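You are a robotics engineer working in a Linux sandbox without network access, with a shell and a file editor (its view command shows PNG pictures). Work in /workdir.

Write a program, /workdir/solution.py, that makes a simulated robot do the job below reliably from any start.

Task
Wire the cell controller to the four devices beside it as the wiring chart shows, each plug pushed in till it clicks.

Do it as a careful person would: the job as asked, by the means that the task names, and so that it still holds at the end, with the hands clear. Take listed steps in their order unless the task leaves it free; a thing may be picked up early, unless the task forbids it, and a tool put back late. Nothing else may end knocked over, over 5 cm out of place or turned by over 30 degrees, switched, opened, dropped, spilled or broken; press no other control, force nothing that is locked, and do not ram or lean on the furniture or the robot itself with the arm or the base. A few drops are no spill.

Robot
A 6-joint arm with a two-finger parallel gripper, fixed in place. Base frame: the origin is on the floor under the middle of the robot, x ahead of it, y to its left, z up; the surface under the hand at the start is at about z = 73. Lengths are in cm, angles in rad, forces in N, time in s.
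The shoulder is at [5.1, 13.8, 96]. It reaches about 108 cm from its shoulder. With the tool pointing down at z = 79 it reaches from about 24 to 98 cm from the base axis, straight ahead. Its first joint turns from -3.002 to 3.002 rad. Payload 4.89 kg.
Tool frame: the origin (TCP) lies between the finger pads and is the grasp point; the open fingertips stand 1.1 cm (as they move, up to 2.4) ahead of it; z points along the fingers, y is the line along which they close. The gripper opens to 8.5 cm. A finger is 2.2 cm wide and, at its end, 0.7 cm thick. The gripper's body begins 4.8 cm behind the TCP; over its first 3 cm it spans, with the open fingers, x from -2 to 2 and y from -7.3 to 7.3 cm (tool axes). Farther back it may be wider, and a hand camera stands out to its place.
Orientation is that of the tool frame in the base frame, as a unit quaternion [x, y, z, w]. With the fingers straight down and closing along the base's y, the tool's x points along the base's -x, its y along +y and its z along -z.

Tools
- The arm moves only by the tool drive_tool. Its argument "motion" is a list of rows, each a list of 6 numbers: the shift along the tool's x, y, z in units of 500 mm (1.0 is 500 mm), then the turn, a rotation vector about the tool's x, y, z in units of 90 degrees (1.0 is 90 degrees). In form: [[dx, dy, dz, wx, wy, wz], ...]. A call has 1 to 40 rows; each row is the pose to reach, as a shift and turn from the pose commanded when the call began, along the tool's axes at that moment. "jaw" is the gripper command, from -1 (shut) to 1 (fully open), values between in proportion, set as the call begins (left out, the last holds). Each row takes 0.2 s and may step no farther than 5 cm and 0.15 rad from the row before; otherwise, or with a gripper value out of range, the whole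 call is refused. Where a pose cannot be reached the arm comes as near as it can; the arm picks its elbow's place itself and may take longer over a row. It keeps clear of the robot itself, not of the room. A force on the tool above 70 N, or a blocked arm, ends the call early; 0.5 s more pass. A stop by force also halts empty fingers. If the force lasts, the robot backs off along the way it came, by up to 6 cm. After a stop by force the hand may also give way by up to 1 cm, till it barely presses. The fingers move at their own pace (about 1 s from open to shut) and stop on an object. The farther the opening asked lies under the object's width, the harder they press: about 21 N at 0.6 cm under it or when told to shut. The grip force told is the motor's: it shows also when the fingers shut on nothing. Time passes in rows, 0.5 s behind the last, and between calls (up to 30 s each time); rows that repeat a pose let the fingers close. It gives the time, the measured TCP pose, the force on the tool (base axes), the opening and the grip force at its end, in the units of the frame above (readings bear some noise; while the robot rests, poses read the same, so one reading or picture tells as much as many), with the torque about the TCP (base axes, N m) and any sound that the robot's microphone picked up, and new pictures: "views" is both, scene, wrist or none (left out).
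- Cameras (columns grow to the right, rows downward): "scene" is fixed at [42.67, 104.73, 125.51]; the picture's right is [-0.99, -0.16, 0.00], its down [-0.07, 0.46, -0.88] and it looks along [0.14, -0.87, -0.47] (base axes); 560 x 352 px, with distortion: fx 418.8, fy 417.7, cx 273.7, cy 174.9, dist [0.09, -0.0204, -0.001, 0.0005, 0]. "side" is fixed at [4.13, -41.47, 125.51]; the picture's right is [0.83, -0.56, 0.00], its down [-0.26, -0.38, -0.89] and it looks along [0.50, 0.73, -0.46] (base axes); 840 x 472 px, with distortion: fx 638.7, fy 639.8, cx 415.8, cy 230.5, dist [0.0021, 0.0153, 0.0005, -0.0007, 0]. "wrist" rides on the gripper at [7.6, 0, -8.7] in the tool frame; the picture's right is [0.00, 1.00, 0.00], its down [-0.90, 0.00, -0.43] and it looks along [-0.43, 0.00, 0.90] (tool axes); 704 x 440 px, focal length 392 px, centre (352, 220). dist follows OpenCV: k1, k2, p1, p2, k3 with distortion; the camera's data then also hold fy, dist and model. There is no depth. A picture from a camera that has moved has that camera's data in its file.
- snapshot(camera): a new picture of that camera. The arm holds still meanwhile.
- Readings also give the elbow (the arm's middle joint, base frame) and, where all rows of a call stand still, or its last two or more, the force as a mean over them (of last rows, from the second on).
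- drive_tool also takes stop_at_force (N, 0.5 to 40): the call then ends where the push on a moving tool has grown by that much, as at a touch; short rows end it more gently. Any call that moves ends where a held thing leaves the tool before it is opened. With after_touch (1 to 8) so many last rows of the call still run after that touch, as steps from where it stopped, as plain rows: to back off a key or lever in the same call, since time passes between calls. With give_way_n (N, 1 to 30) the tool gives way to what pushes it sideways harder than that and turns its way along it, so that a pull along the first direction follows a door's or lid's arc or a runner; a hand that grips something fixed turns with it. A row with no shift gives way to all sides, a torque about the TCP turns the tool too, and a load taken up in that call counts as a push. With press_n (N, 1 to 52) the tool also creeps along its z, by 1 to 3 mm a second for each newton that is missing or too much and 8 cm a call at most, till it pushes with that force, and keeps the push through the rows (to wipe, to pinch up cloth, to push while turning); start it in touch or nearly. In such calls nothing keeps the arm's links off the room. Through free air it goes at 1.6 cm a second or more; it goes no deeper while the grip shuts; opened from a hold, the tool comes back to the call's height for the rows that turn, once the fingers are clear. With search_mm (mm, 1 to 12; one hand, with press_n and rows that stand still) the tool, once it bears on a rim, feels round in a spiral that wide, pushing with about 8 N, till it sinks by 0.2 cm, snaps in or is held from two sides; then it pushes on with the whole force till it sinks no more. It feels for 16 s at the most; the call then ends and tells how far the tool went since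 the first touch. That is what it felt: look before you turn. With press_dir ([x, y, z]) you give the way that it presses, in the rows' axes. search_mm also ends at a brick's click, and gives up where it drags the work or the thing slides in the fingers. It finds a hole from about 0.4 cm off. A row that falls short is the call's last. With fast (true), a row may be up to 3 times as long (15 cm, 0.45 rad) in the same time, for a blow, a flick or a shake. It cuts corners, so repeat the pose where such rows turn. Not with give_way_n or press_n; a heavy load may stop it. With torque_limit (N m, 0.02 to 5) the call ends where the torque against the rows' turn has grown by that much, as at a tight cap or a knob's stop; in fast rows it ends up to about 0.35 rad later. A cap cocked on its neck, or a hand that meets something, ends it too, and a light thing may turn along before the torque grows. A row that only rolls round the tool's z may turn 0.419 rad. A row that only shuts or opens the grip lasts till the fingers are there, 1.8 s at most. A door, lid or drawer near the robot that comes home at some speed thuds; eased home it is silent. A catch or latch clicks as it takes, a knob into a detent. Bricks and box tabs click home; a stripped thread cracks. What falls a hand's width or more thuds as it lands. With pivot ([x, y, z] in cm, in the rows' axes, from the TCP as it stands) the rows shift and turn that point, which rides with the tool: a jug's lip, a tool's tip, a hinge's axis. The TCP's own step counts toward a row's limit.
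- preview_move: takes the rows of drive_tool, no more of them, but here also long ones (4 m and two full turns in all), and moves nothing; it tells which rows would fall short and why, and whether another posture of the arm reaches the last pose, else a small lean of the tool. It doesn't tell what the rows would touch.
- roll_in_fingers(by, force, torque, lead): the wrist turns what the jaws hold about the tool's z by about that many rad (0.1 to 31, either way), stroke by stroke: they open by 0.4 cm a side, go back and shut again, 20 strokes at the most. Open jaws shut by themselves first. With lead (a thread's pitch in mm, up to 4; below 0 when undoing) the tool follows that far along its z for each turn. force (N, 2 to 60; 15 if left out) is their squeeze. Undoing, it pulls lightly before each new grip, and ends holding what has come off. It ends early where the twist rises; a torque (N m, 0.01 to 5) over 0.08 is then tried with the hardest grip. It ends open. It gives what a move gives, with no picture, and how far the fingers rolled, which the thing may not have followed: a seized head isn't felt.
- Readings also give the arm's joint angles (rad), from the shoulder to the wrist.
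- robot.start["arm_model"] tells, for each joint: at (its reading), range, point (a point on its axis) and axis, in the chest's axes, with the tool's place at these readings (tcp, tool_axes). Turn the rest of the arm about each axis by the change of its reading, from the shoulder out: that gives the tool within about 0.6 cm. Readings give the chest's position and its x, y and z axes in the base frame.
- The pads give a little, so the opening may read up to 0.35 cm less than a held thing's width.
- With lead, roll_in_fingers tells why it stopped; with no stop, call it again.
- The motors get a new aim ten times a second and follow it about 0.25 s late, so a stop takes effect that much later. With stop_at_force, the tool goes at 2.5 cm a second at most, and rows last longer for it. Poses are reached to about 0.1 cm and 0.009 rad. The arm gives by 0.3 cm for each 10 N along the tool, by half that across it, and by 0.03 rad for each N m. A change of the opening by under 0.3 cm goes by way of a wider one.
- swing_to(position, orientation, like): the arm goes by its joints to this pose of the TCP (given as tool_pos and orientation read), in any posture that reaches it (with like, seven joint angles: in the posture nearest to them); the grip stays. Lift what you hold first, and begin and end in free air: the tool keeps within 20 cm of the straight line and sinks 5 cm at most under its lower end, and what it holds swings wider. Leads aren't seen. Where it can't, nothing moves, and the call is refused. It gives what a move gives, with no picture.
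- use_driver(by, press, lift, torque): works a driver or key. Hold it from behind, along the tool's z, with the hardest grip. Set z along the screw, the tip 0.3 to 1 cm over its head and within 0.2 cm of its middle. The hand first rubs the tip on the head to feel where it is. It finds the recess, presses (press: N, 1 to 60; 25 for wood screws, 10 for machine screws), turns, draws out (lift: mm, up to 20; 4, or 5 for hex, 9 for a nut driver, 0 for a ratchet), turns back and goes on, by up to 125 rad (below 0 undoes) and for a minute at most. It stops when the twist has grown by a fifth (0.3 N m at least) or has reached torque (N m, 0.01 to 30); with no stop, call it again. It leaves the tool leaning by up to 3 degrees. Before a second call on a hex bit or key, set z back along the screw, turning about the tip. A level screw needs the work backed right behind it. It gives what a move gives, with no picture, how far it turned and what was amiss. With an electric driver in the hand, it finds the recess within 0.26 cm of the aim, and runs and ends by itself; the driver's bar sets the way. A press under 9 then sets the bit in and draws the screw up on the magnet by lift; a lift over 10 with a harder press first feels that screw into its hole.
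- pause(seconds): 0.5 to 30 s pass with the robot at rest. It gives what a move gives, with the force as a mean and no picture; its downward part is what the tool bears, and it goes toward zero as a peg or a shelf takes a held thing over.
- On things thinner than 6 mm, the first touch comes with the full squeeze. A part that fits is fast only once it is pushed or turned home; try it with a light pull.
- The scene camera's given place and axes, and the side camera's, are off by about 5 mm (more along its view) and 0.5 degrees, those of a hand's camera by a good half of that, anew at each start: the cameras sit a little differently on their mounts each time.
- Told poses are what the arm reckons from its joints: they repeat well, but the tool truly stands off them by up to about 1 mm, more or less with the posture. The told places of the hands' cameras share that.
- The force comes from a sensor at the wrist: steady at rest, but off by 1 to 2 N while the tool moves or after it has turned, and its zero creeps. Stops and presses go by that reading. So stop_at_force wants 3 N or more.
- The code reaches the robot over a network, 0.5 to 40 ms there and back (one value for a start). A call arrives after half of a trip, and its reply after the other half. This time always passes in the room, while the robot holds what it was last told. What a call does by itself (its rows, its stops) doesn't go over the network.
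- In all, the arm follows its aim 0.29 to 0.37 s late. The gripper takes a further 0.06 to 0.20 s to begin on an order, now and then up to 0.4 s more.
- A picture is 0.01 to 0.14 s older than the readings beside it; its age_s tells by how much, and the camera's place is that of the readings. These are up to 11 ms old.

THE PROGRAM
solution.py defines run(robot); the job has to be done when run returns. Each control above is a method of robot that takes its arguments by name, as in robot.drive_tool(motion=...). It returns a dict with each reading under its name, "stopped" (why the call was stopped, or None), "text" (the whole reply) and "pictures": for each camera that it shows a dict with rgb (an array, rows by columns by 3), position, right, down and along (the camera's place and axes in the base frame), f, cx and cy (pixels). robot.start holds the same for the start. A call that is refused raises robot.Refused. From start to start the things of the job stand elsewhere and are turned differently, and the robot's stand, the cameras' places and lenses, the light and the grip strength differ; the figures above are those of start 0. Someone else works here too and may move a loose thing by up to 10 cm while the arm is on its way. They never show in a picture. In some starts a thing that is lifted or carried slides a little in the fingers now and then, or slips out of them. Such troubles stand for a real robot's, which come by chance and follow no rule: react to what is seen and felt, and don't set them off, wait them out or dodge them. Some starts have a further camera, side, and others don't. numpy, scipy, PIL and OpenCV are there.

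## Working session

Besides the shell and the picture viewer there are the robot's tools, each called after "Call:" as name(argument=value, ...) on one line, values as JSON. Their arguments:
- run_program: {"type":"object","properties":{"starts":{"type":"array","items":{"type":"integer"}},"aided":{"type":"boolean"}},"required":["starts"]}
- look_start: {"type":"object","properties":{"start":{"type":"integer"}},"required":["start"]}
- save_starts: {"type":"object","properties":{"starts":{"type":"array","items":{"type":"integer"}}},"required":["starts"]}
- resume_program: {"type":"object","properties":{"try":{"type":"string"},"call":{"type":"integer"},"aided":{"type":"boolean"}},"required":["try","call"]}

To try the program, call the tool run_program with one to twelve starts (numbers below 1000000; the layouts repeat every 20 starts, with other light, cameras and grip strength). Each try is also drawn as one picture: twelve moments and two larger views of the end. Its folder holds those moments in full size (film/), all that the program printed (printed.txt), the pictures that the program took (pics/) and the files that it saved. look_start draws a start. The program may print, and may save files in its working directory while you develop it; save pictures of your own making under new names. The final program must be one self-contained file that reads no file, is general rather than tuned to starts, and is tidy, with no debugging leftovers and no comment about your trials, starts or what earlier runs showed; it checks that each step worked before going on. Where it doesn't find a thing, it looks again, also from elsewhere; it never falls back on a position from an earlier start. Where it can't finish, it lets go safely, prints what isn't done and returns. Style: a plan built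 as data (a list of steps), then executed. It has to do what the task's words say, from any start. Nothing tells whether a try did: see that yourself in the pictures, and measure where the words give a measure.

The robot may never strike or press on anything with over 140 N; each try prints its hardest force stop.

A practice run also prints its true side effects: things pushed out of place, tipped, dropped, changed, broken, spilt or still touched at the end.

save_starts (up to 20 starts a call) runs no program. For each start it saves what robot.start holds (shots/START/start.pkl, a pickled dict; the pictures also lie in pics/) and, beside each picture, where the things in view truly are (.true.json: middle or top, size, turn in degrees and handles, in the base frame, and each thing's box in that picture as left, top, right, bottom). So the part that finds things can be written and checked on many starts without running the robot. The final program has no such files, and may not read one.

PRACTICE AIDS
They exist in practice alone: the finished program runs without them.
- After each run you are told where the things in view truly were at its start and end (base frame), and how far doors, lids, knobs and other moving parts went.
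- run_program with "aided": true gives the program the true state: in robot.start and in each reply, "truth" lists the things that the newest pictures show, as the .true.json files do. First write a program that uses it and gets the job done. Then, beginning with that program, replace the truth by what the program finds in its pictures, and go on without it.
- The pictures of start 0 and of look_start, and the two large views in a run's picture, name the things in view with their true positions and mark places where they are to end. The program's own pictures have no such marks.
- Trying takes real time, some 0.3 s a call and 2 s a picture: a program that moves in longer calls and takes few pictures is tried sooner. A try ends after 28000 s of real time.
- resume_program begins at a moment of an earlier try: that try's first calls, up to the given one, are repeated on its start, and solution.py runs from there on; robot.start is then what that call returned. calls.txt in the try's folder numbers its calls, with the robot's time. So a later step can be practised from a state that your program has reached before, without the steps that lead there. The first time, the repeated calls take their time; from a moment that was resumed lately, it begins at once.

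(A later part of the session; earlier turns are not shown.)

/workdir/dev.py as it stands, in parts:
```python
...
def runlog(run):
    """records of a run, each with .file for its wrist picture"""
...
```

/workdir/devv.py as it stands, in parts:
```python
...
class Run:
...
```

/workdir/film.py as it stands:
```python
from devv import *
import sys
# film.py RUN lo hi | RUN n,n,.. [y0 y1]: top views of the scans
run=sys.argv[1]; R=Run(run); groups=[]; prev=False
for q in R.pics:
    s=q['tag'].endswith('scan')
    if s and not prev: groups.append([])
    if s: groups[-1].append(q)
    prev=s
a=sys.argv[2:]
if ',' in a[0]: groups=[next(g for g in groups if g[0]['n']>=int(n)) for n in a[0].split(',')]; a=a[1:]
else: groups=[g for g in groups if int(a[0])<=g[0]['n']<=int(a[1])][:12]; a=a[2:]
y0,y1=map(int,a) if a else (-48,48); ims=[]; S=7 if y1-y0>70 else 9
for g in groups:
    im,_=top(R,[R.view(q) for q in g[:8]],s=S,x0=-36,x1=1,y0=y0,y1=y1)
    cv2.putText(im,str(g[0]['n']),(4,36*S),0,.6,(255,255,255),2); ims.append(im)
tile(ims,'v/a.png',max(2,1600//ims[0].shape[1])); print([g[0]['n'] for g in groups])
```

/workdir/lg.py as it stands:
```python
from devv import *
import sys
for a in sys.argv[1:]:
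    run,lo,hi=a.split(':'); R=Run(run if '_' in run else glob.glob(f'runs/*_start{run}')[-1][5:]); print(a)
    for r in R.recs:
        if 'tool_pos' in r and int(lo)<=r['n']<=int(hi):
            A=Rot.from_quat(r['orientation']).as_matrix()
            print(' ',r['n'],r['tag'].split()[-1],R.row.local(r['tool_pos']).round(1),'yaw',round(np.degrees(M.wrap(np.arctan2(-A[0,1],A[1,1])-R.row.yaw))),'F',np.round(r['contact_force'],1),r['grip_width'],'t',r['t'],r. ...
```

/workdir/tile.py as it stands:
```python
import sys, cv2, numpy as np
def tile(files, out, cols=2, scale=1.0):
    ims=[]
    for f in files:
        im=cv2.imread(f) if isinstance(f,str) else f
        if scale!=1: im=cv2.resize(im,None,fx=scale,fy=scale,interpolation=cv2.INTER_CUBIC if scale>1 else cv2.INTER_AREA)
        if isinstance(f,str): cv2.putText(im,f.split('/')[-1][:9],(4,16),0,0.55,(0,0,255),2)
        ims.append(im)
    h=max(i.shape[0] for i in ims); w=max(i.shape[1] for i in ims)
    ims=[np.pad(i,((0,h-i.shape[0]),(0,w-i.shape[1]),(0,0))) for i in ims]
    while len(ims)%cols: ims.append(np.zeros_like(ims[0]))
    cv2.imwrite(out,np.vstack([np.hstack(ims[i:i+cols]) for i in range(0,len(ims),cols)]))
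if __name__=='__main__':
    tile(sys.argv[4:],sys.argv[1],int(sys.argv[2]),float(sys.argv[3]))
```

Call:
run_program(starts=[102,111,115,108,112,113,116,110])

```text
start 102: the program ran to its end; ended at 1058 s after 402 calls; force stops 0; side effects: none; picture: runs/024_start102/film.png
truly, at the start (base frame, cm): blue lead middle [49.8, 38.2, 73.3]; blue plug middle [61.5, 38.4, 73.7], turned -100.0 degrees; blue plug middle [60.7, 34.0, 73.7], turned -100.0 degrees; green lead middle [48.7, 51.0, 73.3]; green plug middle [60.0, 48.1, 73.7], turned -115.0 degrees; green plug middle [58.1, 44.1, 73.7], turned -115.0 degrees; red lead middle [55.1, 28.6, 73.3]; red plug middle [66.5, 30.4, 73.7], turned -92.0 degrees; red plug middle [66.3, 26.0, 73.7], turned -92.0 degrees; orange lead middle [52.3, 12.5, 73.4]; orange plug middle [62.3, 8.3, 73.7], turned -127.0 degrees; orange plug middle [61.3, 4.6, 73.7], turned -122.0 degrees; black lead middle [56.5, 17.3, 73.4]; black plug middle [68.3, 17.4, 73.7], turned -97.0 degrees; black plug middle [67.2, 13.2, 73.7], turned -100.0 degrees; purple lead middle [49.5, -11.1, 73.3]
truly, at the end (base frame, cm): blue lead middle [60.6, 37.3, 74.5]; blue plug middle [70.3, 49.0, 75.8], turned -90.0 degrees; blue plug middle [70.3, 25.7, 75.9], turned -90.0 degrees; green lead middle [59.2, 28.4, 74.4]; green plug middle [70.3, 34.8, 75.8], turned -90.0 degrees; green plug middle [70.3, 22.3, 75.8], turned -90.0 degrees; red lead middle [60.1, 29.0, 74.3]; red plug middle [70.1, 39.2, 75.8], turned -90.0 degrees; red plug middle [70.1, 18.9, 75.8], turned -90.0 degrees; orange lead middle [60.2, 5.9, 75.3]; orange plug middle [70.1, 15.5, 75.8], turned 24.0 degrees; orange plug middle [70.1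, -3.2, 75.8], turned -8.0 degrees; black lead middle [66.9, -0.4, 75.6]; black plug middle [70.3, 12.1, 75.8], turned -90.0 degrees; black plug middle [70.3, -10.8, 75.8], turned -90.0 degrees; purple lead middle [59.6, 1.3, 75.9]
127 ! the fingers met something at the orange lead
END real 1483 calls 402 {'connect': 15, 'free': 3, 'check': 1}

start 111: the program ran to its end; ended at 1040 s after 400 calls; force stops 0; side effects: none; picture: runs/024_start111/film.png
truly, at the start (base frame, cm): blue lead middle [54.9, 40.4, 73.4]; blue plug middle [64.5, 47.7, 73.7], turned -60.0 degrees; blue plug middle [65.2, 44.2, 73.7], turned -55.0 degrees; green lead middle [61.4, 53.8, 73.3]; green plug middle [70.8, 60.6, 73.7], turned -65.0 degrees; green plug middle [72.7, 56.6, 73.7], turned -65.0 degrees; red lead middle [59.0, 36.3, 73.4]; red plug middle [69.9, 38.6, 73.7], turned -87.0 degrees; red plug middle [70.7, 35.2, 73.7], turned -89.0 degrees; orange lead middle [61.5, 12.6, 73.4]; orange plug middle [72.4, 16.1, 73.7], turned -86.0 degrees; orange plug middle [72.7, 11.7, 73.7], turned -86.0 degrees; black lead middle [56.6, 23.2, 73.3]; black plug middle [67.2, 28.0, 73.7], turned -77.0 degrees; black plug middle [68.2, 23.8, 73.7], turned -77.0 degrees; purple lead middle [51.5, -2.1, 73.3]
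truly, at the end (base frame, cm): blue lead middle [65.5, 47.3, 74.9]; blue plug middle [75.3, 59.0, 75.8], turned -90.0 degrees; blue plug middle [75.3, 35.7, 75.8], turned -90.0 degrees; green lead middle [64.2, 38.6, 74.5]; green plug middle [75.3, 44.8, 75.8], turned -90.0 degrees; green plug middle [75.3, 32.3, 75.8], turned -90.0 degrees; red lead middle [65.0, 39.1, 74.9]; red plug middle [75.1, 49.2, 75.9], turned -89.0 degrees; red plug middle [75.1, 28.9, 75.8], turned -91.0 degrees; orange lead middle [65.3, 14.2, 74.4]; orange plug middle [75.0, 25.4, 75.8], turned -87.0 degrees; orange plug middle [75.1, 6.8, 75.8], turned -90.0 degrees; black lead middle [65.5, 11.1, 74.7]; black plug middle [75.3, 22.1, 75.8], turned -90.0 degrees; black plug middle [75.3, -0.8, 75.8], turned -90.0 degrees; purple lead middle [64.5, 10.5, 74.3]
217 ! the black lead lies where the fingers can't get at it
END real 1399 calls 400 {'connect': 15, 'free': 3, 'check': 1}

start 115: the program ran to its end; ended at 2016 s after 748 calls; force stops 0; side effects: none; picture: runs/024_start115/film.png
truly, at the start (base frame, cm): blue lead middle [42.6, 46.1, 73.4]; blue plug middle [55.3, 47.4, 73.7], turned -87.0 degrees; blue plug middle [52.5, 43.4, 73.7], turned -85.0 degrees; green lead middle [42.4, 50.9, 73.4]; green plug middle [50.5, 59.3, 73.7], turned -55.0 degrees; green plug middle [53.1, 55.7, 73.7], turned -55.0 degrees; red lead middle [47.9, 38.0, 73.3]; red plug middle [59.3, 36.5, 73.7], turned -109.0 degrees; red plug middle [57.9, 32.3, 73.7], turned -109.0 degrees; orange lead middle [39.3, 20.8, 73.4]; orange plug middle [50.7, 18.8, 73.7], turned -111.0 degrees; orange plug middle [49.0, 14.5, 73.7], turned -111.0 degrees; black lead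 middle [46.0, 21.6, 73.9]; black plug middle [56.7, 25.9, 73.7], turned -78.0 degrees; black plug middle [57.6, 21.6, 73.7], turned -78.0 degrees; purple lead middle [34.6, -2.9, 73.3]
truly, at the end (base frame, cm): blue lead middle [50.6, 47.3, 74.5]; blue plug middle [60.3, 59.0, 75.8], turned -90.0 degrees; blue plug middle [60.3, 35.7, 75.8], turned -90.0 degrees; green lead middle [49.2, 38.6, 74.5]; green plug middle [60.3, 44.8, 75.7], turned -89.0 degrees; green plug middle [60.3, 32.3, 75.8], turned -90.0 degrees; red lead middle [50.5, 38.9, 74.4]; red plug middle [60.0, 49.3, 75.8], turned -93.0 degrees; red plug middle [60.1, 28.9, 75.8], turned -90.0 degrees; orange lead middle [51.8, 17.6, 74.7]; orange plug middle [60.1, 25.5, 75.8], turned -90.0 degrees; orange plug middle [60.1, 6.8, 75.8], turned -90.0 degrees; black lead middle [54.2, 11.9, 76.4]; black plug middle [60.3, 22.1, 75.8], turned -89.0 degrees; black plug middle [60.3, -0.8, 75.8], turned -90.0 degrees; purple lead middle [41.9, 6.9, 74.5]
347 ! the fingers met something at the purple lead
379 ! the purple plug did not click into controller 6
392 ! the purple plug is not where it was
442 ! the fingers met something at the purple lead
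453 ! the fingers met something at the purple lead
464 ! the fingers met something at the purple lead
475 ! the fingers met something at the purple lead
565 ! the purple plug did not click into controller 6
583 ! the fingers shut to 2.16 cm at the purple lead
597 ! the fingers shut to 2.08 cm at the purple lead
611 ! the fingers shut to 2.08 cm at the purple lead
679 ! the fingers shut to 2.08 cm at the purple lead
693 ! the fingers shut to 2.08 cm at the purple lead
707 ! the fingers shut to 2.08 cm at the purple lead
721 ! the fingers shut to 2.03 cm at the purple lead
not done: the purple lead in controller 6
not done: the purple lead in valve block CLAMP
END real 2618 calls 748 {'connect': 29, 'free': 7, 'unplug': 3, 'check': 1}

start 108: the program ran to its end; ended at 1427 s after 544 calls; force stops 0; side effects: none; picture: runs/024_start108/film.png
truly, at the start (base frame, cm): blue lead middle [41.5, 34.7, 73.3]; blue plug middle [52.9, 37.3, 73.7], turned -88.0 degrees; blue plug middle [53.1, 32.9, 73.7], turned -88.0 degrees; green lead middle [48.1, 45.0, 73.3]; green plug middle [59.7, 45.2, 73.7], turned -100.0 degrees; green plug middle [59.0, 40.9, 73.7], turned -100.0 degrees; red lead middle [45.4, 24.4, 73.6]; red plug middle [56.5, 27.9, 73.7], turned -83.0 degrees; red plug middle [56.7, 22.7, 73.7], turned -87.0 degrees; orange lead middle [48.2, 4.8, 73.3]; orange plug middle [59.6, 6.2, 73.7], turned -94.0 degrees; orange plug middle [59.3, 1.8, 73.7], turned -94.0 degrees; black lead middle [48.3, 21.7, 73.4]; black plug middle [59.3, 18.0, 73.7], turned -120.0 degrees; black plug middle [57.2, 14.1, 73.7], turned -117.0 degrees; purple lead middle [42.6, -11.6, 73.3]
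truly, at the end (base frame, cm): blue lead middle [55.6, 37.4, 74.4]; blue plug middle [65.3, 49.0, 75.8], turned -90.0 degrees; blue plug middle [65.3, 25.7, 75.9], turned -90.0 degrees; green lead middle [54.2, 28.7, 74.4]; green plug middle [65.3, 34.8, 75.8], turned -90.0 degrees; green plug middle [65.3, 22.3, 75.8], turned -90.0 degrees; red lead middle [61.7, 26.0, 77.8]; red plug middle [65.0, 39.1, 75.8], turned -86.0 degrees; red plug middle [65.0, 18.9, 75.9], turned -90.0 degrees; orange lead middle [54.8, 6.2, 74.3]; orange plug middle [65.1, 15.5, 75.8], turned -90.0 degrees; orange plug middle [65.1, -3.2, 75.8], turned -90.0 degrees; black lead middle [55.8, -0.2, 75.2]; black plug middle [65.3, -10.8, 75.8], turned 90.0 degrees; black plug middle [65.3, 12.1, 75.8], turned 91.0 degrees; purple lead middle [54.5, 0.7, 74.4]
214 ! the fingers shut to 0.00 cm at the black lead
254 ! the fingers shut to 0.03 cm at the black lead
263 ! the black plug lies where the fingers can't get at it
383 ! the fingers shut to 0.16 cm at the black lead
END real 1926 calls 544 {'connect': 21, 'free': 5, 'unplug': 1, 'check': 1}

start 112: the program ran to its end; ended at 1018 s after 375 calls; force stops 0; side effects: none; picture: runs/024_start112/film.png
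truly, at the start (base frame, cm): blue lead middle [56.9, 41.0, 73.3]; blue plug middle [68.5, 41.9, 73.7], turned -96.0 degrees; blue plug middle [68.0, 37.6, 73.7], turned -96.0 degrees; green lead middle [63.0, 51.7, 73.3]; green plug middle [74.0, 55.2, 73.7], turned -83.0 degrees; green plug middle [74.6, 50.9, 73.7], turned -83.0 degrees; red lead middle [59.7, 27.6, 73.3]; red plug middle [70.7, 31.2, 73.7], turned -83.0 degrees; red plug middle [71.2, 26.8, 73.7], turned -83.0 degrees; orange lead middle [57.9, 19.8, 73.3]; orange plug middle [69.4, 20.3, 73.7], turned -98.0 degrees; orange plug middle [68.8, 16.0, 73.7], turned -98.0 degrees; black lead middle [65.2, 11.2, 73.3]; black plug middle [76.3, 14.8, 73.7], turned -83.0 degrees; black plug middle [76.8, 10.4, 73.7], turned -83.0 degrees; purple lead middle [67.3, -3.4, 73.3]
truly, at the end (base frame, cm): blue lead middle [70.5, 42.4, 74.7]; blue plug middle [80.3, 54.0, 75.8], turned -90.0 degrees; blue plug middle [80.3, 30.7, 75.8], turned -90.0 degrees; green lead middle [69.2, 33.5, 74.4]; green plug middle [80.3, 39.8, 75.8], turned -90.0 degrees; green plug middle [80.3, 27.3, 75.8], turned -90.0 degrees; red lead middle [70.1, 34.2, 74.4]; red plug middle [80.1, 44.2, 75.8], turned -90.0 degrees; red plug middle [80.1, 23.9, 75.8], turned -90.0 degrees; orange lead middle [69.8, 11.1, 74.5]; orange plug middle [80.1, 20.5, 75.8], turned -90.0 degrees; orange plug middle [80.1, 1.8, 75.8], turned -90.0 degrees; black lead middle [70.5, 5.7, 74.3]; black plug middle [80.3, 17.1, 75.8], turned -90.0 degrees; black plug middle [80.3, -5.8, 75.8], turned -90.0 degrees; purple lead middle [69.4, 5.6, 74.4]
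END real 1332 calls 375 {'connect': 14, 'free': 3, 'check': 1}

start 113: the program ran to its end; ended at 1028 s after 394 calls; force stops 0; side effects: none; picture: runs/024_start113/film.png
truly, at the start (base frame, cm): blue lead middle [66.9, 4.9, 73.4]; blue plug middle [76.1, -2.4, 73.7], turned -136.0 degrees; blue plug middle [72.7, -5.2, 73.7], turned -140.0 degrees; green lead middle [70.6, 10.7, 73.4]; green plug middle [82.3, 10.3, 73.7], turned -103.0 degrees; green plug middle [81.2, 6.1, 73.7], turned -103.0 degrees; red lead middle [61.3, -4.3, 73.4]; red plug middle [72.2, -10.4, 73.7], turned -126.0 degrees; red plug middle [67.4, -12.6, 73.7], turned -121.0 degrees; orange lead middle [42.3, -15.4, 73.3]; orange plug middle [52.7, -20.3, 73.7], turned -126.0 degrees; orange plug middle [50.1, -23.8, 73.7], turned -126.0 degrees; black lead middle [56.1, -7.1, 73.3]; black plug middle [63.0, -15.8, 73.7], turned -151.0 degrees; black plug middle [59.8, -18.6, 73.7], turned -155.0 degrees; purple lead middle [36.2, -26.5, 73.6]
truly, at the end (base frame, cm): blue lead middle [72.8, 1.2, 74.7]; blue plug middle [87.9, 2.7, 75.7], turned -134.0 degrees; blue plug middle [71.4, -13.8, 75.9], turned -135.0 degrees; green lead middle [65.6, -4.1, 74.7]; green plug middle [77.9, -7.4, 75.8], turned -135.0 degrees; green plug middle [69.0, -16.2, 75.8], turned -135.0 degrees; red lead middle [66.3, -4.5, 74.4]; red plug middle [80.8, -4.2, 75.8], turned -134.0 degrees; red plug middle [66.5, -18.5, 75.8], turned -135.0 degrees; orange lead middle [50.2, -20.3, 74.3]; orange plug middle [64.1, -20.9, 75.8], turned -135.0 degrees; orange plug middle [50.9, -34.1, 75.8], turned -135.0 degrees; black lead middle [46.8, -24.6, 74.7]; black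 plug middle [61.8, -23.5, 75.8], turned -135.0 degrees; black plug middle [45.7, -39.7, 75.8], turned -135.0 degrees; purple lead middle [46.2, -23.7, 74.3]
END real 1451 calls 394 {'connect': 14, 'free': 3, 'check': 1}

start 116: the program ran to its end; ended at 1319 s after 505 calls; force stops 0; side effects: none; picture: runs/024_start116/film.png
truly, at the start (base frame, cm): blue lead middle [49.6, 47.5, 73.3]; blue plug middle [60.7, 51.0, 73.7], turned -83.0 degrees; blue plug middle [61.3, 46.6, 73.7], turned -83.0 degrees; green lead middle [48.4, 58.1, 73.3]; green plug middle [58.1, 64.5, 73.7], turned -67.0 degrees; green plug middle [59.8, 60.5, 73.7], turned -67.0 degrees; red lead middle [43.4, 34.9, 73.6]; red plug middle [52.3, 42.0, 73.7], turned -70.0 degrees; red plug middle [55.0, 37.5, 73.7], turned -65.0 degrees; orange lead middle [49.5, 22.9, 73.3]; orange plug middle [60.9, 22.6, 73.7], turned -101.0 degrees; orange plug middle [60.0, 18.3, 73.7], turned -103.0 degrees; black lead middle [47.9, 33.7, 73.4]; black plug middle [59.5, 32.3, 73.7], turned -109.0 degrees; black plug middle [58.2, 28.1, 73.7], turned -105.0 degrees; purple lead middle [50.5, -6.7, 73.3]
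truly, at the end (base frame, cm): blue lead middle [55.5, 52.2, 74.9]; blue plug middle [65.3, 64.0, 75.8], turned -90.0 degrees; blue plug middle [65.3, 40.7, 75.8], turned -90.0 degrees; green lead middle [54.2, 43.6, 74.5]; green plug middle [65.3, 49.8, 75.8], turned -90.0 degrees; green plug middle [65.3, 37.3, 75.8], turned -90.0 degrees; red lead middle [55.2, 43.8, 74.3]; red plug middle [65.1, 54.2, 75.8], turned -90.0 degrees; red plug middle [65.1, 33.9, 75.8], turned -90.0 degrees; orange lead middle [54.8, 21.0, 74.4]; orange plug middle [65.1, 30.5, 75.8], turned -90.0 degrees; orange plug middle [65.1, 11.8, 75.8], turned -90.0 degrees; black lead middle [55.6, 16.4, 74.4]; black plug middle [65.1, 27.1, 75.8], turned -90.0 degrees; black plug middle [65.3, 4.2, 75.8], turned -90.0 degrees; purple lead middle [54.4, 15.8, 74.9]
109 ! the fingers met something at the red lead
END real 1774 calls 505 {'connect': 19, 'free': 5, 'unplug': 1, 'check': 1}

start 110: the program ran to its end; ended at 1000 s after 376 calls; force stops 0; side effects: none; picture: runs/024_start110/film.png
truly, at the start (base frame, cm): blue lead middle [48.9, 49.5, 73.4]; blue plug middle [61.6, 50.6, 73.7], turned -96.0 degrees; blue plug middle [58.8, 45.0, 73.7], turned -92.0 degrees; green lead middle [49.7, 58.8, 73.3]; green plug middle [60.9, 62.0, 73.7], turned -85.0 degrees; green plug middle [61.2, 57.6, 73.7], turned -85.0 degrees; red lead middle [57.3, 45.8, 73.3]; red plug middle [67.8, 49.3, 73.7], turned -88.0 degrees; red plug middle [69.2, 44.9, 73.7], turned -86.0 degrees; orange lead middle [52.5, 26.5, 73.4]; orange plug middle [64.1, 23.2, 73.7], turned -113.0 degrees; orange plug middle [61.4, 20.8, 73.7], turned -102.0 degrees; black lead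 middle [54.7, 29.5, 73.4]; black plug middle [66.0, 33.2, 73.7], turned -82.0 degrees; black plug middle [66.1, 28.9, 73.7], turned -83.0 degrees; purple lead middle [50.7, 4.6, 73.3]
truly, at the end (base frame, cm): blue lead middle [60.6, 52.4, 74.6]; blue plug middle [70.3, 64.0, 75.8], turned -90.0 degrees; blue plug middle [70.3, 40.7, 75.8], turned -90.0 degrees; green lead middle [59.2, 43.6, 74.4]; green plug middle [70.3, 49.8, 75.8], turned -90.0 degrees; green plug middle [70.3, 37.3, 75.8], turned -90.0 degrees; red lead middle [60.1, 44.1, 74.3]; red plug middle [70.1, 54.2, 75.8], turned -90.0 degrees; red plug middle [70.1, 33.9, 75.8], turned -90.0 degrees; orange lead middle [59.8, 21.3, 74.3]; orange plug middle [70.1, 30.5, 75.8], turned -89.0 degrees; orange plug middle [70.1, 11.8, 75.8], turned -90.0 degrees; black lead middle [60.5, 15.5, 74.7]; black plug middle [70.3, 27.1, 75.8], turned -90.0 degrees; black plug middle [70.3, 4.2, 75.8], turned -90.0 degrees; purple lead middle [59.5, 15.8, 74.3]
END real 1333 calls 376 {'connect': 14, 'free': 3, 'check': 1}
```

```bash
cd /workdir; cat runs/024_start115/steps.txt | cut -c1-110; python film.py 024_start115 0,45,70,100,150,200,260,300,330,350,380,410 -48 20
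```

```text
14 yellow SIGNAL -3.3,-17.3,0.7 -19 m0.99 wire t14 L[0. 0. 0.] c0.0 
37 yellow 7 -2.3,-13.4,0.7 5 m0.99 wire t14 L[0. 0. 0.] c0.0 
60 blue DATA -6.3,21.9,0.7 3 m0.99 wire t14 L[0. 0. 0.] c0.0 
82 blue 1 -6.7,17.1,0.7 -32 m0.99 wire t14 L[0. 0. 0.] c0.0 
104 black VENT -4.1,-3.9,0.7 12 m0.98 wire t14 L[0. 0. 0.] c0.0 pinned
127 black 5 -5.1,-0.6,0.7 49 m0.99 wire t14 L[0. 0. 0.] c0.0 pinned
147 free red
   at [-21.3  15.6   0. ] yaw 64 c1.4 L[0. 0. 0.] -> [-32.   2.] from [-11.   9.  25.]
156   clear True hang 22 at [-21.  15.  43.]
168 red POWER -15.4,12.2,0.7 20 m0.99 wire t14 L[0. 0. 0.] c0.0 
190 red 3 -11.7,5.3,0.7 -40 m0.99 wire t14 L[0. 0. 0.] c0.0 
209 free green
   at [-19.8  21.    0. ] yaw -19 c1.9 L[0. 0. 0.] -> [-29.  22.] from [-8. 15. 26.]
218   clear True hang 22 at [-20.  21.  45.]
231 green 2 -13.1,11.7,0.7 -20 m0.99 wire t14 L[0. 0. 0.] c0.0 pinned
254 green DATA -9.2,20.4,0.8 19 m0.99 wire t26 L[-2.8 -0.  -0.3] c4.7 pinned
279 free orange
   at [-28.8  -8.4   0. ] yaw 80 c1.5 L[0. 0. 0.] -> [-32.   8.] from [-15.  -6.  25.]
288   clear True hang 22 at [-29.  -9.  38.]
300 orange POWER -17.0,-5.5,0.7 -39 m0.99 wire t14 L[0. 0. 0.] c0.0 
322 orange 4 -11.0,-0.6,0.7 48 m0.99 wire t14 L[0. 0. 0.] c0.0 
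341 free purple
   at [-31.2 -24.    0. ] yaw -9 c3.1 L[0. 0. 0.] -> [-32.   9.] from [-20. -12.  28.]
347 ! the fingers met something at the purple lead
355 purple 6 -13.6,-22.6,0.7 12 m0.99 wire t14 L[0. 0. 0.] c1.8 pinned
379 ! the purple plug did not click into controller 6
392 ! the purple plug is not where it was
396 free purple
   at [-23.9 -19.2   0. ] yaw 87 c8.8 L[0. 0. 0.] -> [-32. -34.] from [-16.  -7.  35.]
405   clear True hang 32 at [-24. -19.  51.]
417 purple CLAMP -15.2,-20.2,1.1 21 m0.99 wire t14 L[0. 0. 0.] c0.9 
439 purple 6 -27.5,-18.2,0.9 46 m0.88 wire t14 L[ 3.5  0.  -0.1] c3.4 pinned
442 ! the fingers met something at the purple lead
450 purple 6 -27.5,-18.2,0.9 46 m0.87 wire t14 L[ 2.1  0.  -0.1] c3.9 pinned
453 ! the fingers met something at the purple lead
461 purple 6 -27.5,-18.2,1.0 46 m0.87 wire t14 L[ 0.7  0.  -0.1] c4.8 pinned
464 ! the fingers met something at the purple lead
472 purple 6 -27.5,-18.3,1.0 46 m0.87 wire t14 L[ 0.1 -0.4  1.3] c6.5 pinned
475 ! the fingers met something at the purple lead
480 unplug purple
493 free purple
   at [-23.2 -28.2   0. ] yaw -18 c7.3 L[0. 0. 0.] -> [-31.  -1.] from [ -8. -20.  34.]
502   clear True hang 30 at [-23. -28.  52.]
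515 purple CLAMP -19.8,-17.4,0.7 -47 m0.99 wire t14 L[0. 0. 0.] c0.0 
537 purple 6 -21.5,-4.9,1.0 19 m0.94 wire t14 L[ 2.8  0.  -0. ] c2.9 pinned
565 ! the purple plug did not click into controller 6
578 purple 6 -20.5,-5.1,1.0 65 m0.86 wire t14 L[1.4 0.  0.1] c2.2 pinned
583 ! the fingers shut to 2.16 cm at the purple lead
592 purple 6 -20.8,-6.3,0.9 72 m0.89 wire t14 L[1.4 0.  0. ] c2.2 pinned
597 ! the fingers shut to 2.08 cm at the purple lead
606 purple 6 -20.9,-7.3,0.9 72 m0.90 wire t14 L[ 1.4 -0.  -0. ] c2.1 pinned
611 ! the fingers shut to 2.08 cm at the purple lead
617 unplug purple
630 free purple
   at [-22.8 -20.1   0.1] yaw -36 c6.8 L[0. 0. 0.] -> [-32.  -6.] from [ -7. -20.  32.]
639   clear True hang 29 at [-23. -20.  51.]
652 purple CLAMP -19.9,-19.6,0.7 -37 m0.99 wire t14 L[0. 0. 0.] c0.0 
674 purple 6 -23.4,-6.4,0.9 80 m0.87 wire t14 L[ 1.4 -0.  -0. ] c2.1 pinned
679 ! the fingers shut to 2.08 cm at the purple lead
688 purple 6 -23.5,-7.6,0.9 81 m0.87 wire t14 L[1.4 0.  0. ] c2.2 pinned
693 ! the fingers shut to 2.08 cm at the purple lead
702 purple 6 -23.4,-8.6,0.9 85 m0.89 wire t14 L[ 1.4 -0.  -0. ] c2.1 pinned
707 ! the fingers shut to 2.08 cm at the purple lead
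716 purple 6 -23.1,-9.5,0.9 85 m0.89 wire t14 L[ 1.4 -0.  -0. ] c2.1 pinned
721 ! the fingers shut to 2.03 cm at the purple lead
727 unplug purple
740 check None
[8, 54, 76, 121, 162, 206, 276, 316, 338, 386, 386, 411]
```

View /workdir/v/a.png

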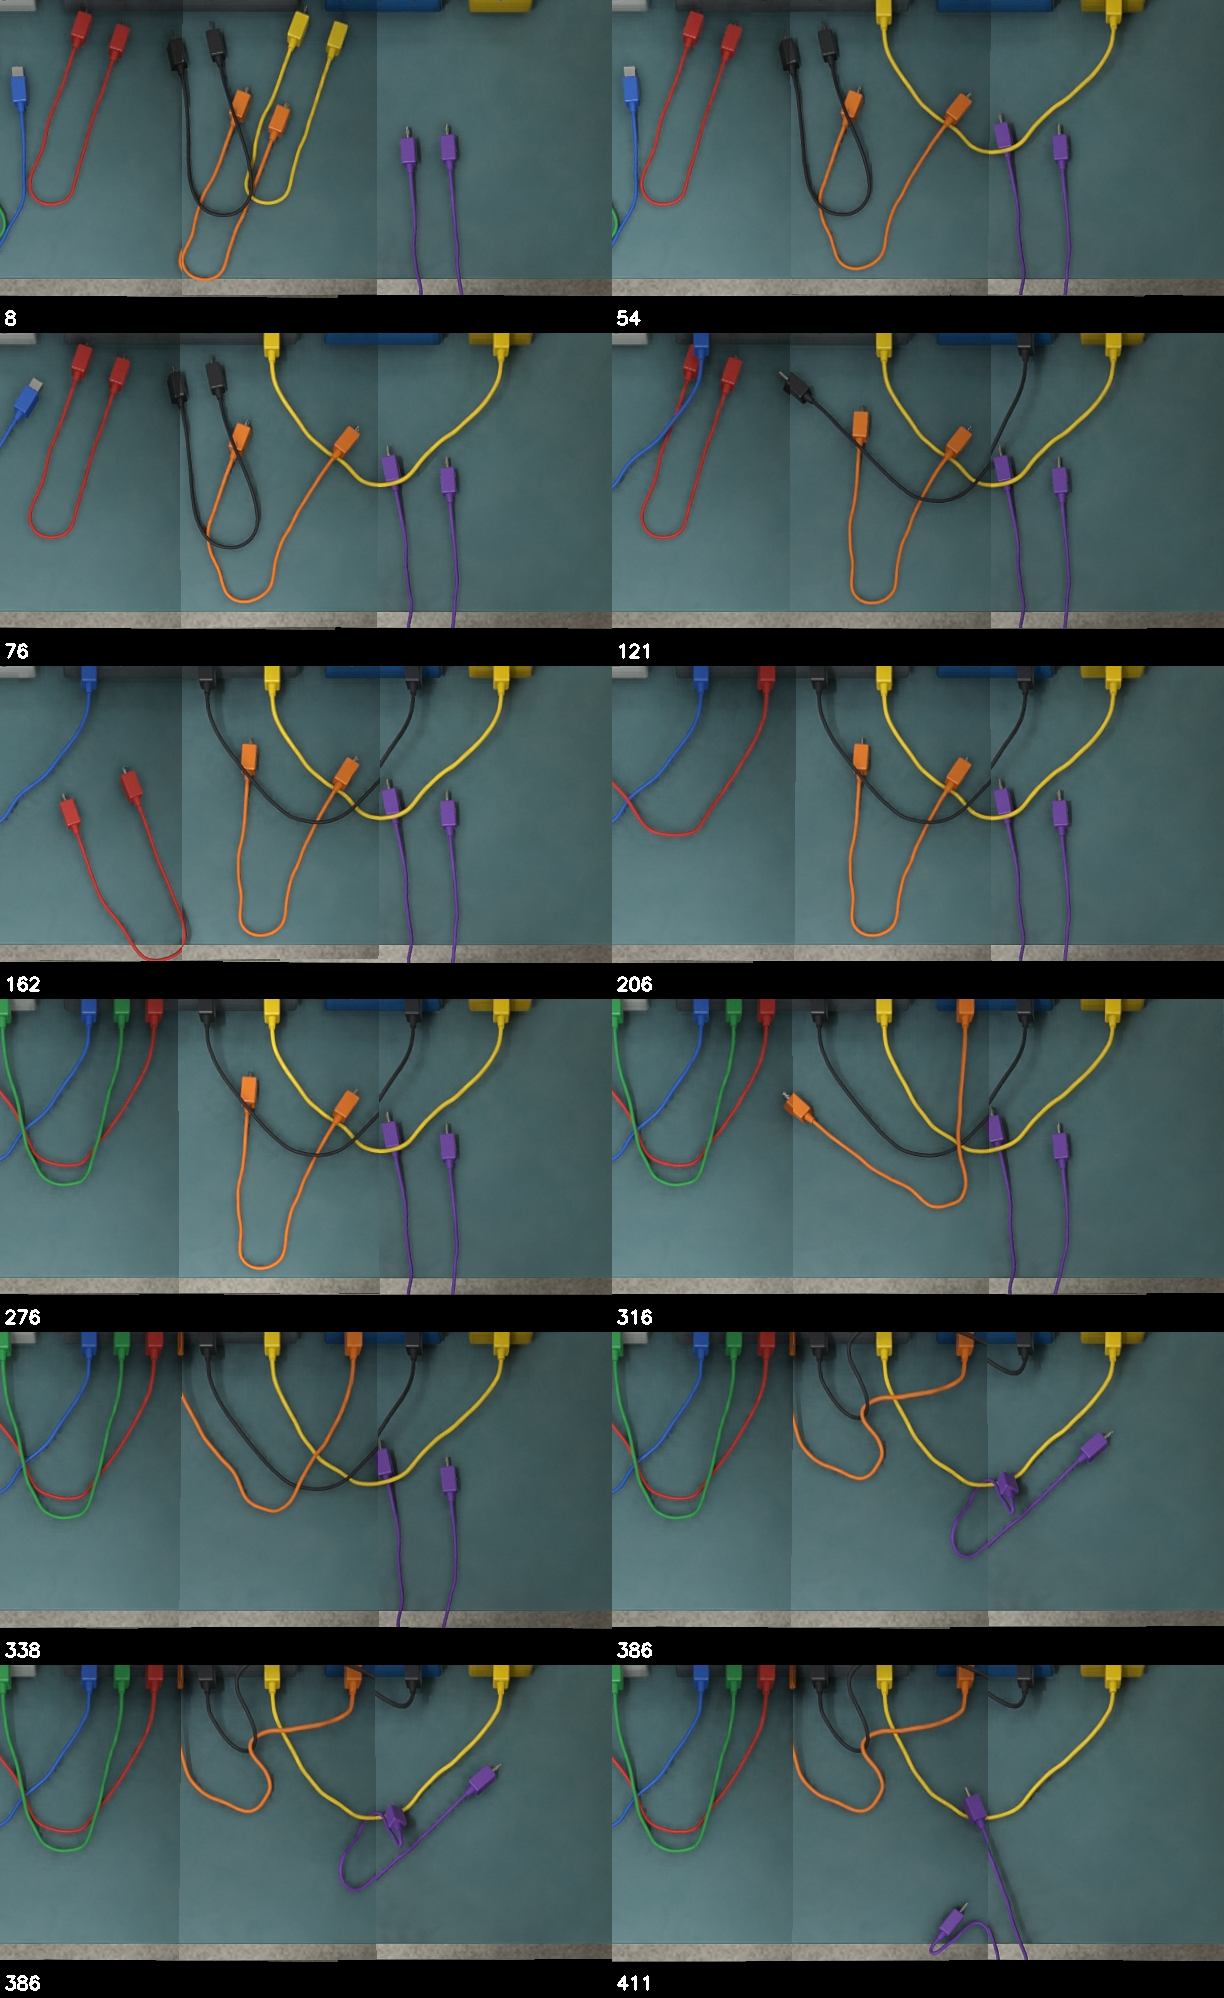

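```bash
cd /workdir && python lg.py 024_start115:341:386 024_start102:121:129 024_start116:103:111 | cut -c1-130; grep -B3 -A3 "met some" runs/024_start1{02,16}/steps.txt | cut -c1-140
```

```text
024_start115:341:386
  341 scan [-21.5  33.   28.1] yaw 0 F [0.7 0.  1. ] 8.51 t 894.7   8
  342 grip_middle [-26.3 -16.2  15.2] yaw 0 F [0.8 1.1 0.4] 8.51 t 899.3   15
  343 grip_middle [-30.8 -24.1  17.2] yaw 0 F [1.  1.1 0. ] 8.51 t 901.1   5
  344 grip_middle [-26.3 -32.1  15.1] yaw 0 F [1.6 1.4 0.8] 8.51 t 902.8   5
  345 free [-31.2 -24.1  10.1] yaw -9 F [0.7 0.2 1.4] 2.69 t 906.0   7
  346 free [-31.2 -24.1  10.1] yaw -9 F [1.2 0.  1.2] 1.41 t 907.6   3
  347 free [-31.2 -24.1  10.1] yaw -9 F [0.2 0.  0.4] 1.41 t 908.5   5
  348 let_go [-31.2 -24.   17.6] yaw -9 F [-0.1  0.5 -1. ] 1.41 t 912.1   6
  349 scan [-21.6 -33.   35.5] yaw 0 F [-0.8  0.4 -0.5] 8.48 t 914.6   9
  350 scan [-21.7 -11.   27.9] yaw 0 F [-0.8  0.2 -0.5] 8.48 t 917.0   8
  351 scan [-21.5  11.   27.9] yaw 0 F [-0.4 -0.6  0. ] 8.48 t 919.4   8
  352 scan [-21.6  33.   28. ] yaw 0 F [-0.5  0.3 -0.5] 8.48 t 921.8   8
  353 inspect [-13.8 -15.3  15.3] yaw 0 F [-0.6  0.4 -0.4] 8.48 t 926.3   15
  354 inspect [-20.7 -23.2  16.9] yaw 0 F [-0.3  0.7 -1.3] 8.48 t 928.1   5
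  355 inspect [-13.9 -31.3  15.1] yaw 0 F [ 0.   1.1 -0.1] 8.48 t 929.9   5
  356 take [-15.6 -23.    7.7] yaw 12 F [-1.3  0.5 -0.9] 2.69 t 934.8   8
  357 take [-15.3 -23.1   6.1] yaw 12 F [-1.6  0.4 -0.6] 2.16 t 936.7   1
  358 take [-14.5 -22.8   2.8] yaw 12 F [ 0.2 -0.4 -0.5] 2.16 t 939.0   5
  359 take [-14.5 -22.8   2.8] yaw 12 F [ 0.  -0.7 -0.8] 1.76 t 940.4   3
  360 take [-14.5 -22.8   2.8] yaw 12 F [ 0.5 -0.6 -0.7] 1.6 t 942.1   2
  361 take [-15.5 -23.1   3. ] yaw 12 F [ 2.5 -0.8 -0.2] 1.6 t 943.2   2
  362 carry [-11.6 -22.2   8.1] yaw 12 F [-0.6 -0.4 -1.2] 1.6 t 946.5   4
  363 carry [ -7.3 -22.    8.1] yaw 0 F [-0.9  0.8  0.4] 1.6 t 948.8   3
  364 carry [-7.4 -6.8  8.1] yaw 0 F [ 0.5 -2.5  0.1] 1.6 t 955.6   8
  365 connect [-5.  -6.8  4.9] yaw 0 F [ 1.4 -1.7  1.2] 1.6 t 957.0   4
  366 enter [-4.2 -6.8  4.9] yaw 0 F [-0.1 -1.9  1.2] 1.6 t 958.5   4
  367 enter [-3.2 -6.8  4.9] yaw 0 F [-4.3 -2.4  1.3] 1.6 t 960.3   6
  368 push_home [-2.6 -6.8  5. ] yaw 0 F [-18.9  -2.3   4.9] 1.6 t 962.0   5
  369 push_home [-2.5 -6.8  5. ] yaw 0 F [-25.3  -2.1   8.3] 1.6 t 963.1   2
  370 push_home [-2.5 -6.8  5. ] yaw 0 F [-32.2  -2.8   9.8] 1.6 t 964.1   2
  371 push_home [-2.5 -6.8  5. ] yaw 0 F [-3.8 -2.5  1.5] 1.6 t 965.4   3
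  372 enter [-4.2 -6.8  4.9] yaw 0 F [ 1.4 -1.5  1.2] 1.6 t 967.2   6
  373 enter [-3.8 -6.8  4.9] yaw 0 F [-0.2 -1.7  0.7] 1.6 t 968.3   2
  374 enter [-2.6 -6.9  5.1] yaw 1 F [ 0.  -0.7  0.3] 1.6 t 973.5  in row 3: it sank and bears again, or is h 3
  375 push_home [-2.5 -6.9  5.1] yaw 1 F [-18.9  -1.5   5.2] 1.6 t 975.0   4
  376 push_home [-2.4 -6.8  5.1] yaw 1 F [-24.1  -1.    7.6] 1.6 t 976.1   2
  377 push_home [-2.4 -6.8  5.1] yaw 1 F [-32.6  -1.8  10. ] 1.6 t 977.1   2
  378 push_home [-2.4 -6.8  5.2] yaw 1 F [-0.5 -0.3  0.4] 1.6 t 978.4   3
  379 connect [-6.  -6.9  5.2] yaw 1 F [ 1.2 -0.8  1.3] 1.6 t 980.2   6
  380 carry [-6.  -6.8  8.2] yaw 1 F [ 0.1 -0.3 -1.2] 1.6 t 982.1   2
  381 carry [-6.7 -6.9  8.1] yaw 1 F [ 0.6 -0.3  1. ] 1.6 t 983.1   1
  382 carry [-18.7 -23.9   8.2] yaw 1 F [-0.4  0.2 -1.1] 1.6 t 992.1   11
  383 let_go [-18.7 -23.9   3.1] yaw 1 F [ 1.  -0.9  2.2] 1.6 t 995.1  in row 6: the force on the tool changed by 6
  384 let_go [-18.7 -23.9   3.1] yaw 1 F [ 0.1 -0.3  0.3] 2.48 t 996.4   2
  385 let_go [-20.  -23.9   9.9] yaw 1 F [-0.6  0.4  0.3] 2.48 t 999.8   5
  386 scan [-21.5 -33.   27.9] yaw 0 F [0.3 0.3 0.9] 8.51 t 1002.1   8
024_start102:121:129
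  121 scan [-21.4 -33.   27.9] yaw 0 F [-0.8  0.5  1.1] 8.53 t 339.1   8
  122 inspect [-13.6   2.3  15.1] yaw 0 F [-1.   0.3  1. ] 8.53 t 343.9   12
  123 inspect [-20.5  -5.7  16.9] yaw 0 F [-1.6 -1.2  1.8] 8.53 t 345.7   5
  124 inspect [-13.7 -13.7  15. ] yaw 0 F [-1.3  0.1  1. ] 8.53 t 347.5   5
  125 take [-15.7  -6.4   7.9] yaw -45 F [-3.   0.2  4. ] 2.75 t 353.0   11
  126 take [-15.4  -6.6   6.4] yaw -45 F [-2.4  0.1  3.6] 2.18 t 354.9   1
  127 take [-14.9  -7.1   3.5] yaw -45 F [-0.5 -1.   0.9] 2.18 t 357.1  in row 5: the force on the tool changed by 5
  128 let_go [-16.   -5.9  10. ] yaw -45 F [ 0.1  0.9 -0.3] 2.18 t 360.4   5
  129 scan [-21.6 -33.   28. ] yaw 0 F [ 1.4  1.  -1.7] 8.53 t 363.3   11
024_start116:103:111
  103 grip_middle [-14.  -10.   15.2] yaw 0 F [0.7 0.3 0.1] 8.52 t 249.2   14
  104 grip_middle [-20.8 -18.   16.8] yaw 0 F [ 0.3 -0.1 -0.4] 8.52 t 251.0   5
  105 grip_middle [-14.1 -26.1  15.2] yaw 0 F [ 0.6 -0.3  0.5] 8.52 t 252.7   5
  106 free [-18.8 -17.9   7.4] yaw -3 F [ 0.3 -0.4  0.6] 2.68 t 256.2   7
  107 free [-18.7 -17.9   6. ] yaw -3 F [ 0.3 -0.5  0.4] 1.36 t 257.7   1
  108 free [-18.8 -17.8   2.7] yaw -3 F [ 0.1 -0.2  1.2] 1.36 t 260.0  in row 5: the force on the tool changed by 5
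  109 free [-18.6 -17.9   2.6] yaw -3 F [1.4 0.2 1.6] 1.36 t 261.1  in row 2: the force on the tool changed by 2
  110 let_go [-18.6 -17.9   9.9] yaw -3 F [-0.1 -0.4 -0.5] 1.36 t 264.6   5
  111 scan [-21.7 -32.9  27.9] yaw 0 F [-0.2  0.6 -0.2] 8.48 t 267.0   9
runs/024_start102/steps.txt-   at [-19.5 -14.6   0. ] yaw 26 c4.8 L[0. 0. 0.] -> [-30.   1.] from [-11. -16.  30.]
runs/024_start102/steps.txt-111   clear True hang 26 at [  4. -15.  53.]
runs/024_start102/steps.txt-124 orange POWER -14.2,-7.8,1.0 -45 m0.99 wire t14 L[0. 0. 0.] c1.1 pinned
runs/024_start102/steps.txt:127 ! the fingers met something at the orange lead
runs/024_start102/steps.txt-135 orange POWER -14.2,-7.8,1.0 -45 m0.99 wire t14 L[0.2 0.  1.5] c3.0 pinned
runs/024_start102/steps.txt-162 orange 4 -6.9,-7.2,0.7 37 m0.99 wire t14 L[-2.1  0.   0. ] c2.3 pinned
runs/024_start102/steps.txt-184 free purple
--
runs/024_start116/steps.txt-82 black 5 -5.3,2.0,0.7 49 m0.99 wire t14 L[0. 0. 0.] c0.0 pinned
runs/024_start116/steps.txt-102 free red
runs/024_start116/steps.txt-   at [-18.1 -17.9   0. ] yaw -3 c3.2 L[-0.7  0.  -0. ] -> [-28.   7.] from [-6.  7. 25.]
runs/024_start116/steps.txt:109 ! the fingers met something at the red lead
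runs/024_start116/steps.txt-117 red POWER -16.6,1.8,0.7 86 m0.99 wire t14 L[0. 0. 0.] c0.0 
runs/024_start116/steps.txt-139 red 3 -3.0,-1.6,1.3 21 m0.99 pull t4 L[0. 0. 0.] c12.9 
runs/024_start116/steps.txt-153 red 3 -3.0,-1.5,1.2 22 m0.99 pull t4 L[-1.3  0.1 -0.5] c13.5 pinned
```

```bash
cd /workdir && python - <<'EOF'
from devv import *
import collections
R=Run('024_start115')
for r in R.recs:
    if r.get('n') in (343,345,346,347) and 'tool_pos' in r: print({k:v for k,v in r.items() if k not in('cams','file')})
c=collections.Counter()
for run in sorted(glob.glob('runs/024*')+glob.glob('runs/014*')):
    for r in runlog(run[5:]):
        if 'tool_pos' in r:
            for k in r:
                c[k]+=1
print(c)
EOF
grep -n "^34[3-7]" runs/024_start115/calls.txt | cut -c1-400
```

```text
{'stopped': None, 't': 901.1, 'tool_pos': [30.69, 1.43, 90.26], 'orientation': [-0.001, 0.999, 0.0, 0.054], 'contact_force': [1.0, 1.1, 0.0], 'mean force': [0.08, 0.43, 0.09], 'wrist_torque': [-0.14, 0.12, -0.02], 'grip_width': 8.51, 'grip_force': 0.1, 'joint angles': [-0.585, -0.754, 0.0, 2.677, 2.014, 1.511, -0.583], 'n': 343, 'call': 'drive_tool', 'tag': 'purple grip_middle', 'real': 1278.9, 'kw': {'motion': 5, 'views': 'wrist', 'jaw': 1.0}}
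{'stopped': None, 't': 906.0, 'tool_pos': [30.24, 1.44, 83.12], 'orientation': [0.076, 0.997, -0.002, 0.0], 'contact_force': [0.7, 0.2, 1.4], 'wrist_torque': [-0.02, 0.11, 0.03], 'grip_width': 2.69, 'grip_force': 0.0, 'joint angles': [-0.52, -0.435, 0.0, 2.775, 2.34, 1.574, -0.368], 'out of reach, approached as far as the arm can': "row 5 (row 5: the arm would meet the robot's body; short by 2.6 cm and 0.0 rad)", 'n': 345, 'call': 'drive_tool', 'tag': 'purple free', 'real': 1284.4, 'kw': {'motion': 7, 'views': 'wrist', 'jaw': -0.3647058823529411}}
{'stopped': None, 't': 907.6, 'tool_pos': [30.25, 1.43, 83.13], 'orientation': [0.076, 0.997, -0.002, 0.0], 'contact_force': [1.2, 0.0, 1.2], 'wrist_torque': [0.01, 0.19, 0.03], 'grip_width': 1.41, 'grip_force': 0.1, 'joint angles': [-0.52, -0.435, 0.0, 2.773, 2.34, 1.574, -0.368], 'out of reach, approached as far as the arm can': "row 1 (row 1: the arm would meet the robot's body; short by 1.4 cm and 0.0 rad)", 'n': 346, 'call': 'drive_tool', 'tag': 'purple free', 'real': 1285.5, 'kw': {'motion': 3, 'views': 'none', 'jaw': -0.6705882352941177}}
{'stopped': None, 't': 908.5, 'tool_pos': [30.25, 1.43, 83.13], 'orientation': [0.076, 0.997, -0.002, 0.0], 'contact_force': [0.2, 0.0, 0.4], 'wrist_torque': [-0.01, 0.03, 0.01], 'grip_width': 1.41, 'grip_force': 0.0, 'joint angles': [-0.52, -0.435, 0.0, 2.773, 2.34, 1.574, -0.368], 'out of reach, approached as far as the arm can': "row 1 (row 1: the arm would meet the robot's body; short by 0.9 cm and 0.0 rad)", 'n': 347, 'call': 'drive_tool', 'tag': 'purple free', 'real': 1286.0, 'kw': {'motion': 5, 'views': 'none', 'stop_at_force': 6.0}}
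Counter({'stopped': 8626, 't': 8626, 'tool_pos': 8626, 'orientation': 8626, 'contact_force': 8626, 'wrist_torque': 8626, 'grip_width': 8626, 'grip_force': 8626, 'joint angles': 8626, 'n': 8626, 'call': 8626, 'tag': 8626, 'real': 8626, 'kw': 8626, 'cams': 8626, 'mean force': 5223, 'file': 3497, 'heard': 256, 'out of reach, approached as far as the arm can': 23, 'stopped in row 3': 20, 'stopped in row 6': 18, 'the tool went since the first touch': 17, 'stopped in row 5': 10, 'stopped in row 1': 8, 'stopped in row 12': 8, 'stopped in row 16': 5, 'stopped in row 2': 5, 'stopped in row 11': 4, 'stopped in row 13': 3, 'stopped in row 4': 2, 'stopped in row 17': 2, 'stopped in row 15': 2, 'stopped in row 29': 2, 'stopped in row 28': 2, 'stopped in row 7': 2, 'stopped in row 19': 1, 'stopped in row 10': 1, 'stopped in row 14': 1, 'stopped in row 22': 1, 'stopped in row 8': 1})
343:343 901.1 s drive_tool
344:344 902.8 s drive_tool
345:345 906.0 s drive_tool
346:346 907.6 s drive_tool
347:347 908.5 s drive_tool
```

```bash
cd /workdir && python - <<'EOF'
from devv import *
K='out of reach, approached as far as the arm can'
for run in sorted(glob.glob('runs/024*')+glob.glob('runs/014*')+glob.glob('runs/010*')+glob.glob('runs/013*')):
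    for r in runlog(run[5:]):
        if K in r:
            A=Rot.from_quat(r['orientation']).as_matrix()
            print(run[5:],r['n'],r['tag'],np.round(r['tool_pos']),'r%.0f'%np.hypot(*r['tool_pos'][:2]),'z',A[:,2].round(1),'x',A[:,0].round(1),r[K].split(':')[1][:70])
EOF
grep -h "preview" exp_*.py | head -3
```

```text
014_start95 448 purple free [30.  1. 83.] r30 z [-0.  0. -1.] x [-1.   0.1  0. ]  the arm would meet the robot's body; short by 2.4 cm and 0.0 rad)
014_start95 449 purple free [30.  1. 83.] r30 z [-0.  0. -1.] x [-1.   0.1  0. ]  the arm would meet the robot's body; short by 1.3 cm and 0.0 rad)
014_start95 450 purple free [30.  1. 83.] r30 z [-0.  0. -1.] x [-1.   0.1  0. ]  the arm would meet the robot's body; short by 0.9 cm and 0.0 rad)
024_start108 309 black free [ 45.   1. 108.] r45 z [ 0.6 -0.  -0.8] x [ 0.7 -0.5  0.5]  joint 6 at its end (1 is at the shoulder); short by 0.3 cm and 0.035 
024_start108 310 black free [ 45.   1. 104.] r45 z [ 0.6 -0.  -0.8] x [ 0.7 -0.5  0.5]  joint 6 at its end (1 is at the shoulder); short by 1.0 cm and 0.017 
024_start108 311 black free [ 45.   0. 103.] r45 z [ 0.6 -0.  -0.8] x [ 0.7 -0.5  0.5]  joint 6 at its end (1 is at the shoulder); short by 0.8 cm and 0.0 ra
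024_start115 345 purple free [30.  1. 83.] r30 z [-0. -0. -1.] x [-1.   0.2 -0. ]  the arm would meet the robot's body; short by 2.6 cm and 0.0 rad)
024_start115 346 purple free [30.  1. 83.] r30 z [-0. -0. -1.] x [-1.   0.2 -0. ]  the arm would meet the robot's body; short by 1.4 cm and 0.0 rad)
024_start115 347 purple free [30.  1. 83.] r30 z [-0. -0. -1.] x [-1.   0.2 -0. ]  the arm would meet the robot's body; short by 0.9 cm and 0.0 rad)
024_start115 408 purple free [36.  1. 86.] r36 z [ 0. -0. -1.] x [ 0.9 -0.5  0. ]  joint 6 at its end (1 is at the shoulder); short by 1.0 cm and 0.0 ra
024_start115 409 purple free [35.  1. 86.] r35 z [ 0. -0. -1.] x [ 0.9 -0.5  0. ]  joint 6 at its end (1 is at the shoulder); short by 0.8 cm and 0.035 
024_start115 440 purple take [35.  8. 84.] r36 z [ 0.2  0.2 -1. ] x [-0.7 -0.7 -0.2]  the arm would meet the robot's body; short by 0.8 cm and 0.0 rad)
024_start115 441 purple take [35.  8. 84.] r36 z [ 0.2  0.2 -1. ] x [-0.7 -0.7 -0.2]  the arm would meet the robot's body; short by 1.5 cm and 0.0 rad)
024_start115 442 purple take [35.  8. 84.] r36 z [ 0.2  0.2 -1. ] x [-0.7 -0.7 -0.2]  the arm would meet the robot's body; short by 0.9 cm and 0.0 rad)
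024_start115 451 purple take [34.  7. 85.] r34 z [ 0.2  0.2 -1. ] x [-0.7 -0.7 -0.2]  the arm would meet the robot's body; short by 1.4 cm and 0.0 rad)
024_start115 452 purple take [34.  7. 85.] r34 z [ 0.2  0.2 -1. ] x [-0.7 -0.7 -0.2]  the arm would meet the robot's body; short by 1.8 cm and 0.0 rad)
024_start115 453 purple take [34.  7. 85.] r34 z [ 0.2  0.2 -1. ] x [-0.7 -0.7 -0.2]  the arm would meet the robot's body; short by 0.9 cm and 0.0 rad)
024_start115 462 purple take [32.  6. 86.] r33 z [ 0.2  0.2 -1. ] x [-0.7 -0.7 -0.2]  the arm would meet the robot's body; short by 2.5 cm and 0.0 rad)
024_start115 463 purple take [32.  6. 86.] r33 z [ 0.2  0.2 -1. ] x [-0.7 -0.7 -0.2]  the arm would meet the robot's body; short by 1.7 cm and 0.0 rad)
024_start115 464 purple take [32.  6. 86.] r33 z [ 0.2  0.2 -1. ] x [-0.7 -0.7 -0.2]  the arm would meet the robot's body; short by 0.9 cm and 0.0 rad)
024_start115 473 purple take [32.  5. 87.] r32 z [ 0.2  0.2 -1. ] x [-0.7 -0.7 -0.2]  the arm would meet the robot's body; short by 1.6 cm and 0.0 rad)
024_start115 474 purple take [32.  5. 87.] r32 z [ 0.2  0.2 -1. ] x [-0.7 -0.7 -0.2]  the arm would meet the robot's body; short by 1.9 cm and 0.0 rad)
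024_start115 475 purple take [32.  5. 87.] r32 z [ 0.2  0.2 -1. ] x [-0.7 -0.7 -0.2]  the arm would meet the robot's body; short by 0.9 cm and 0.0 rad)
```

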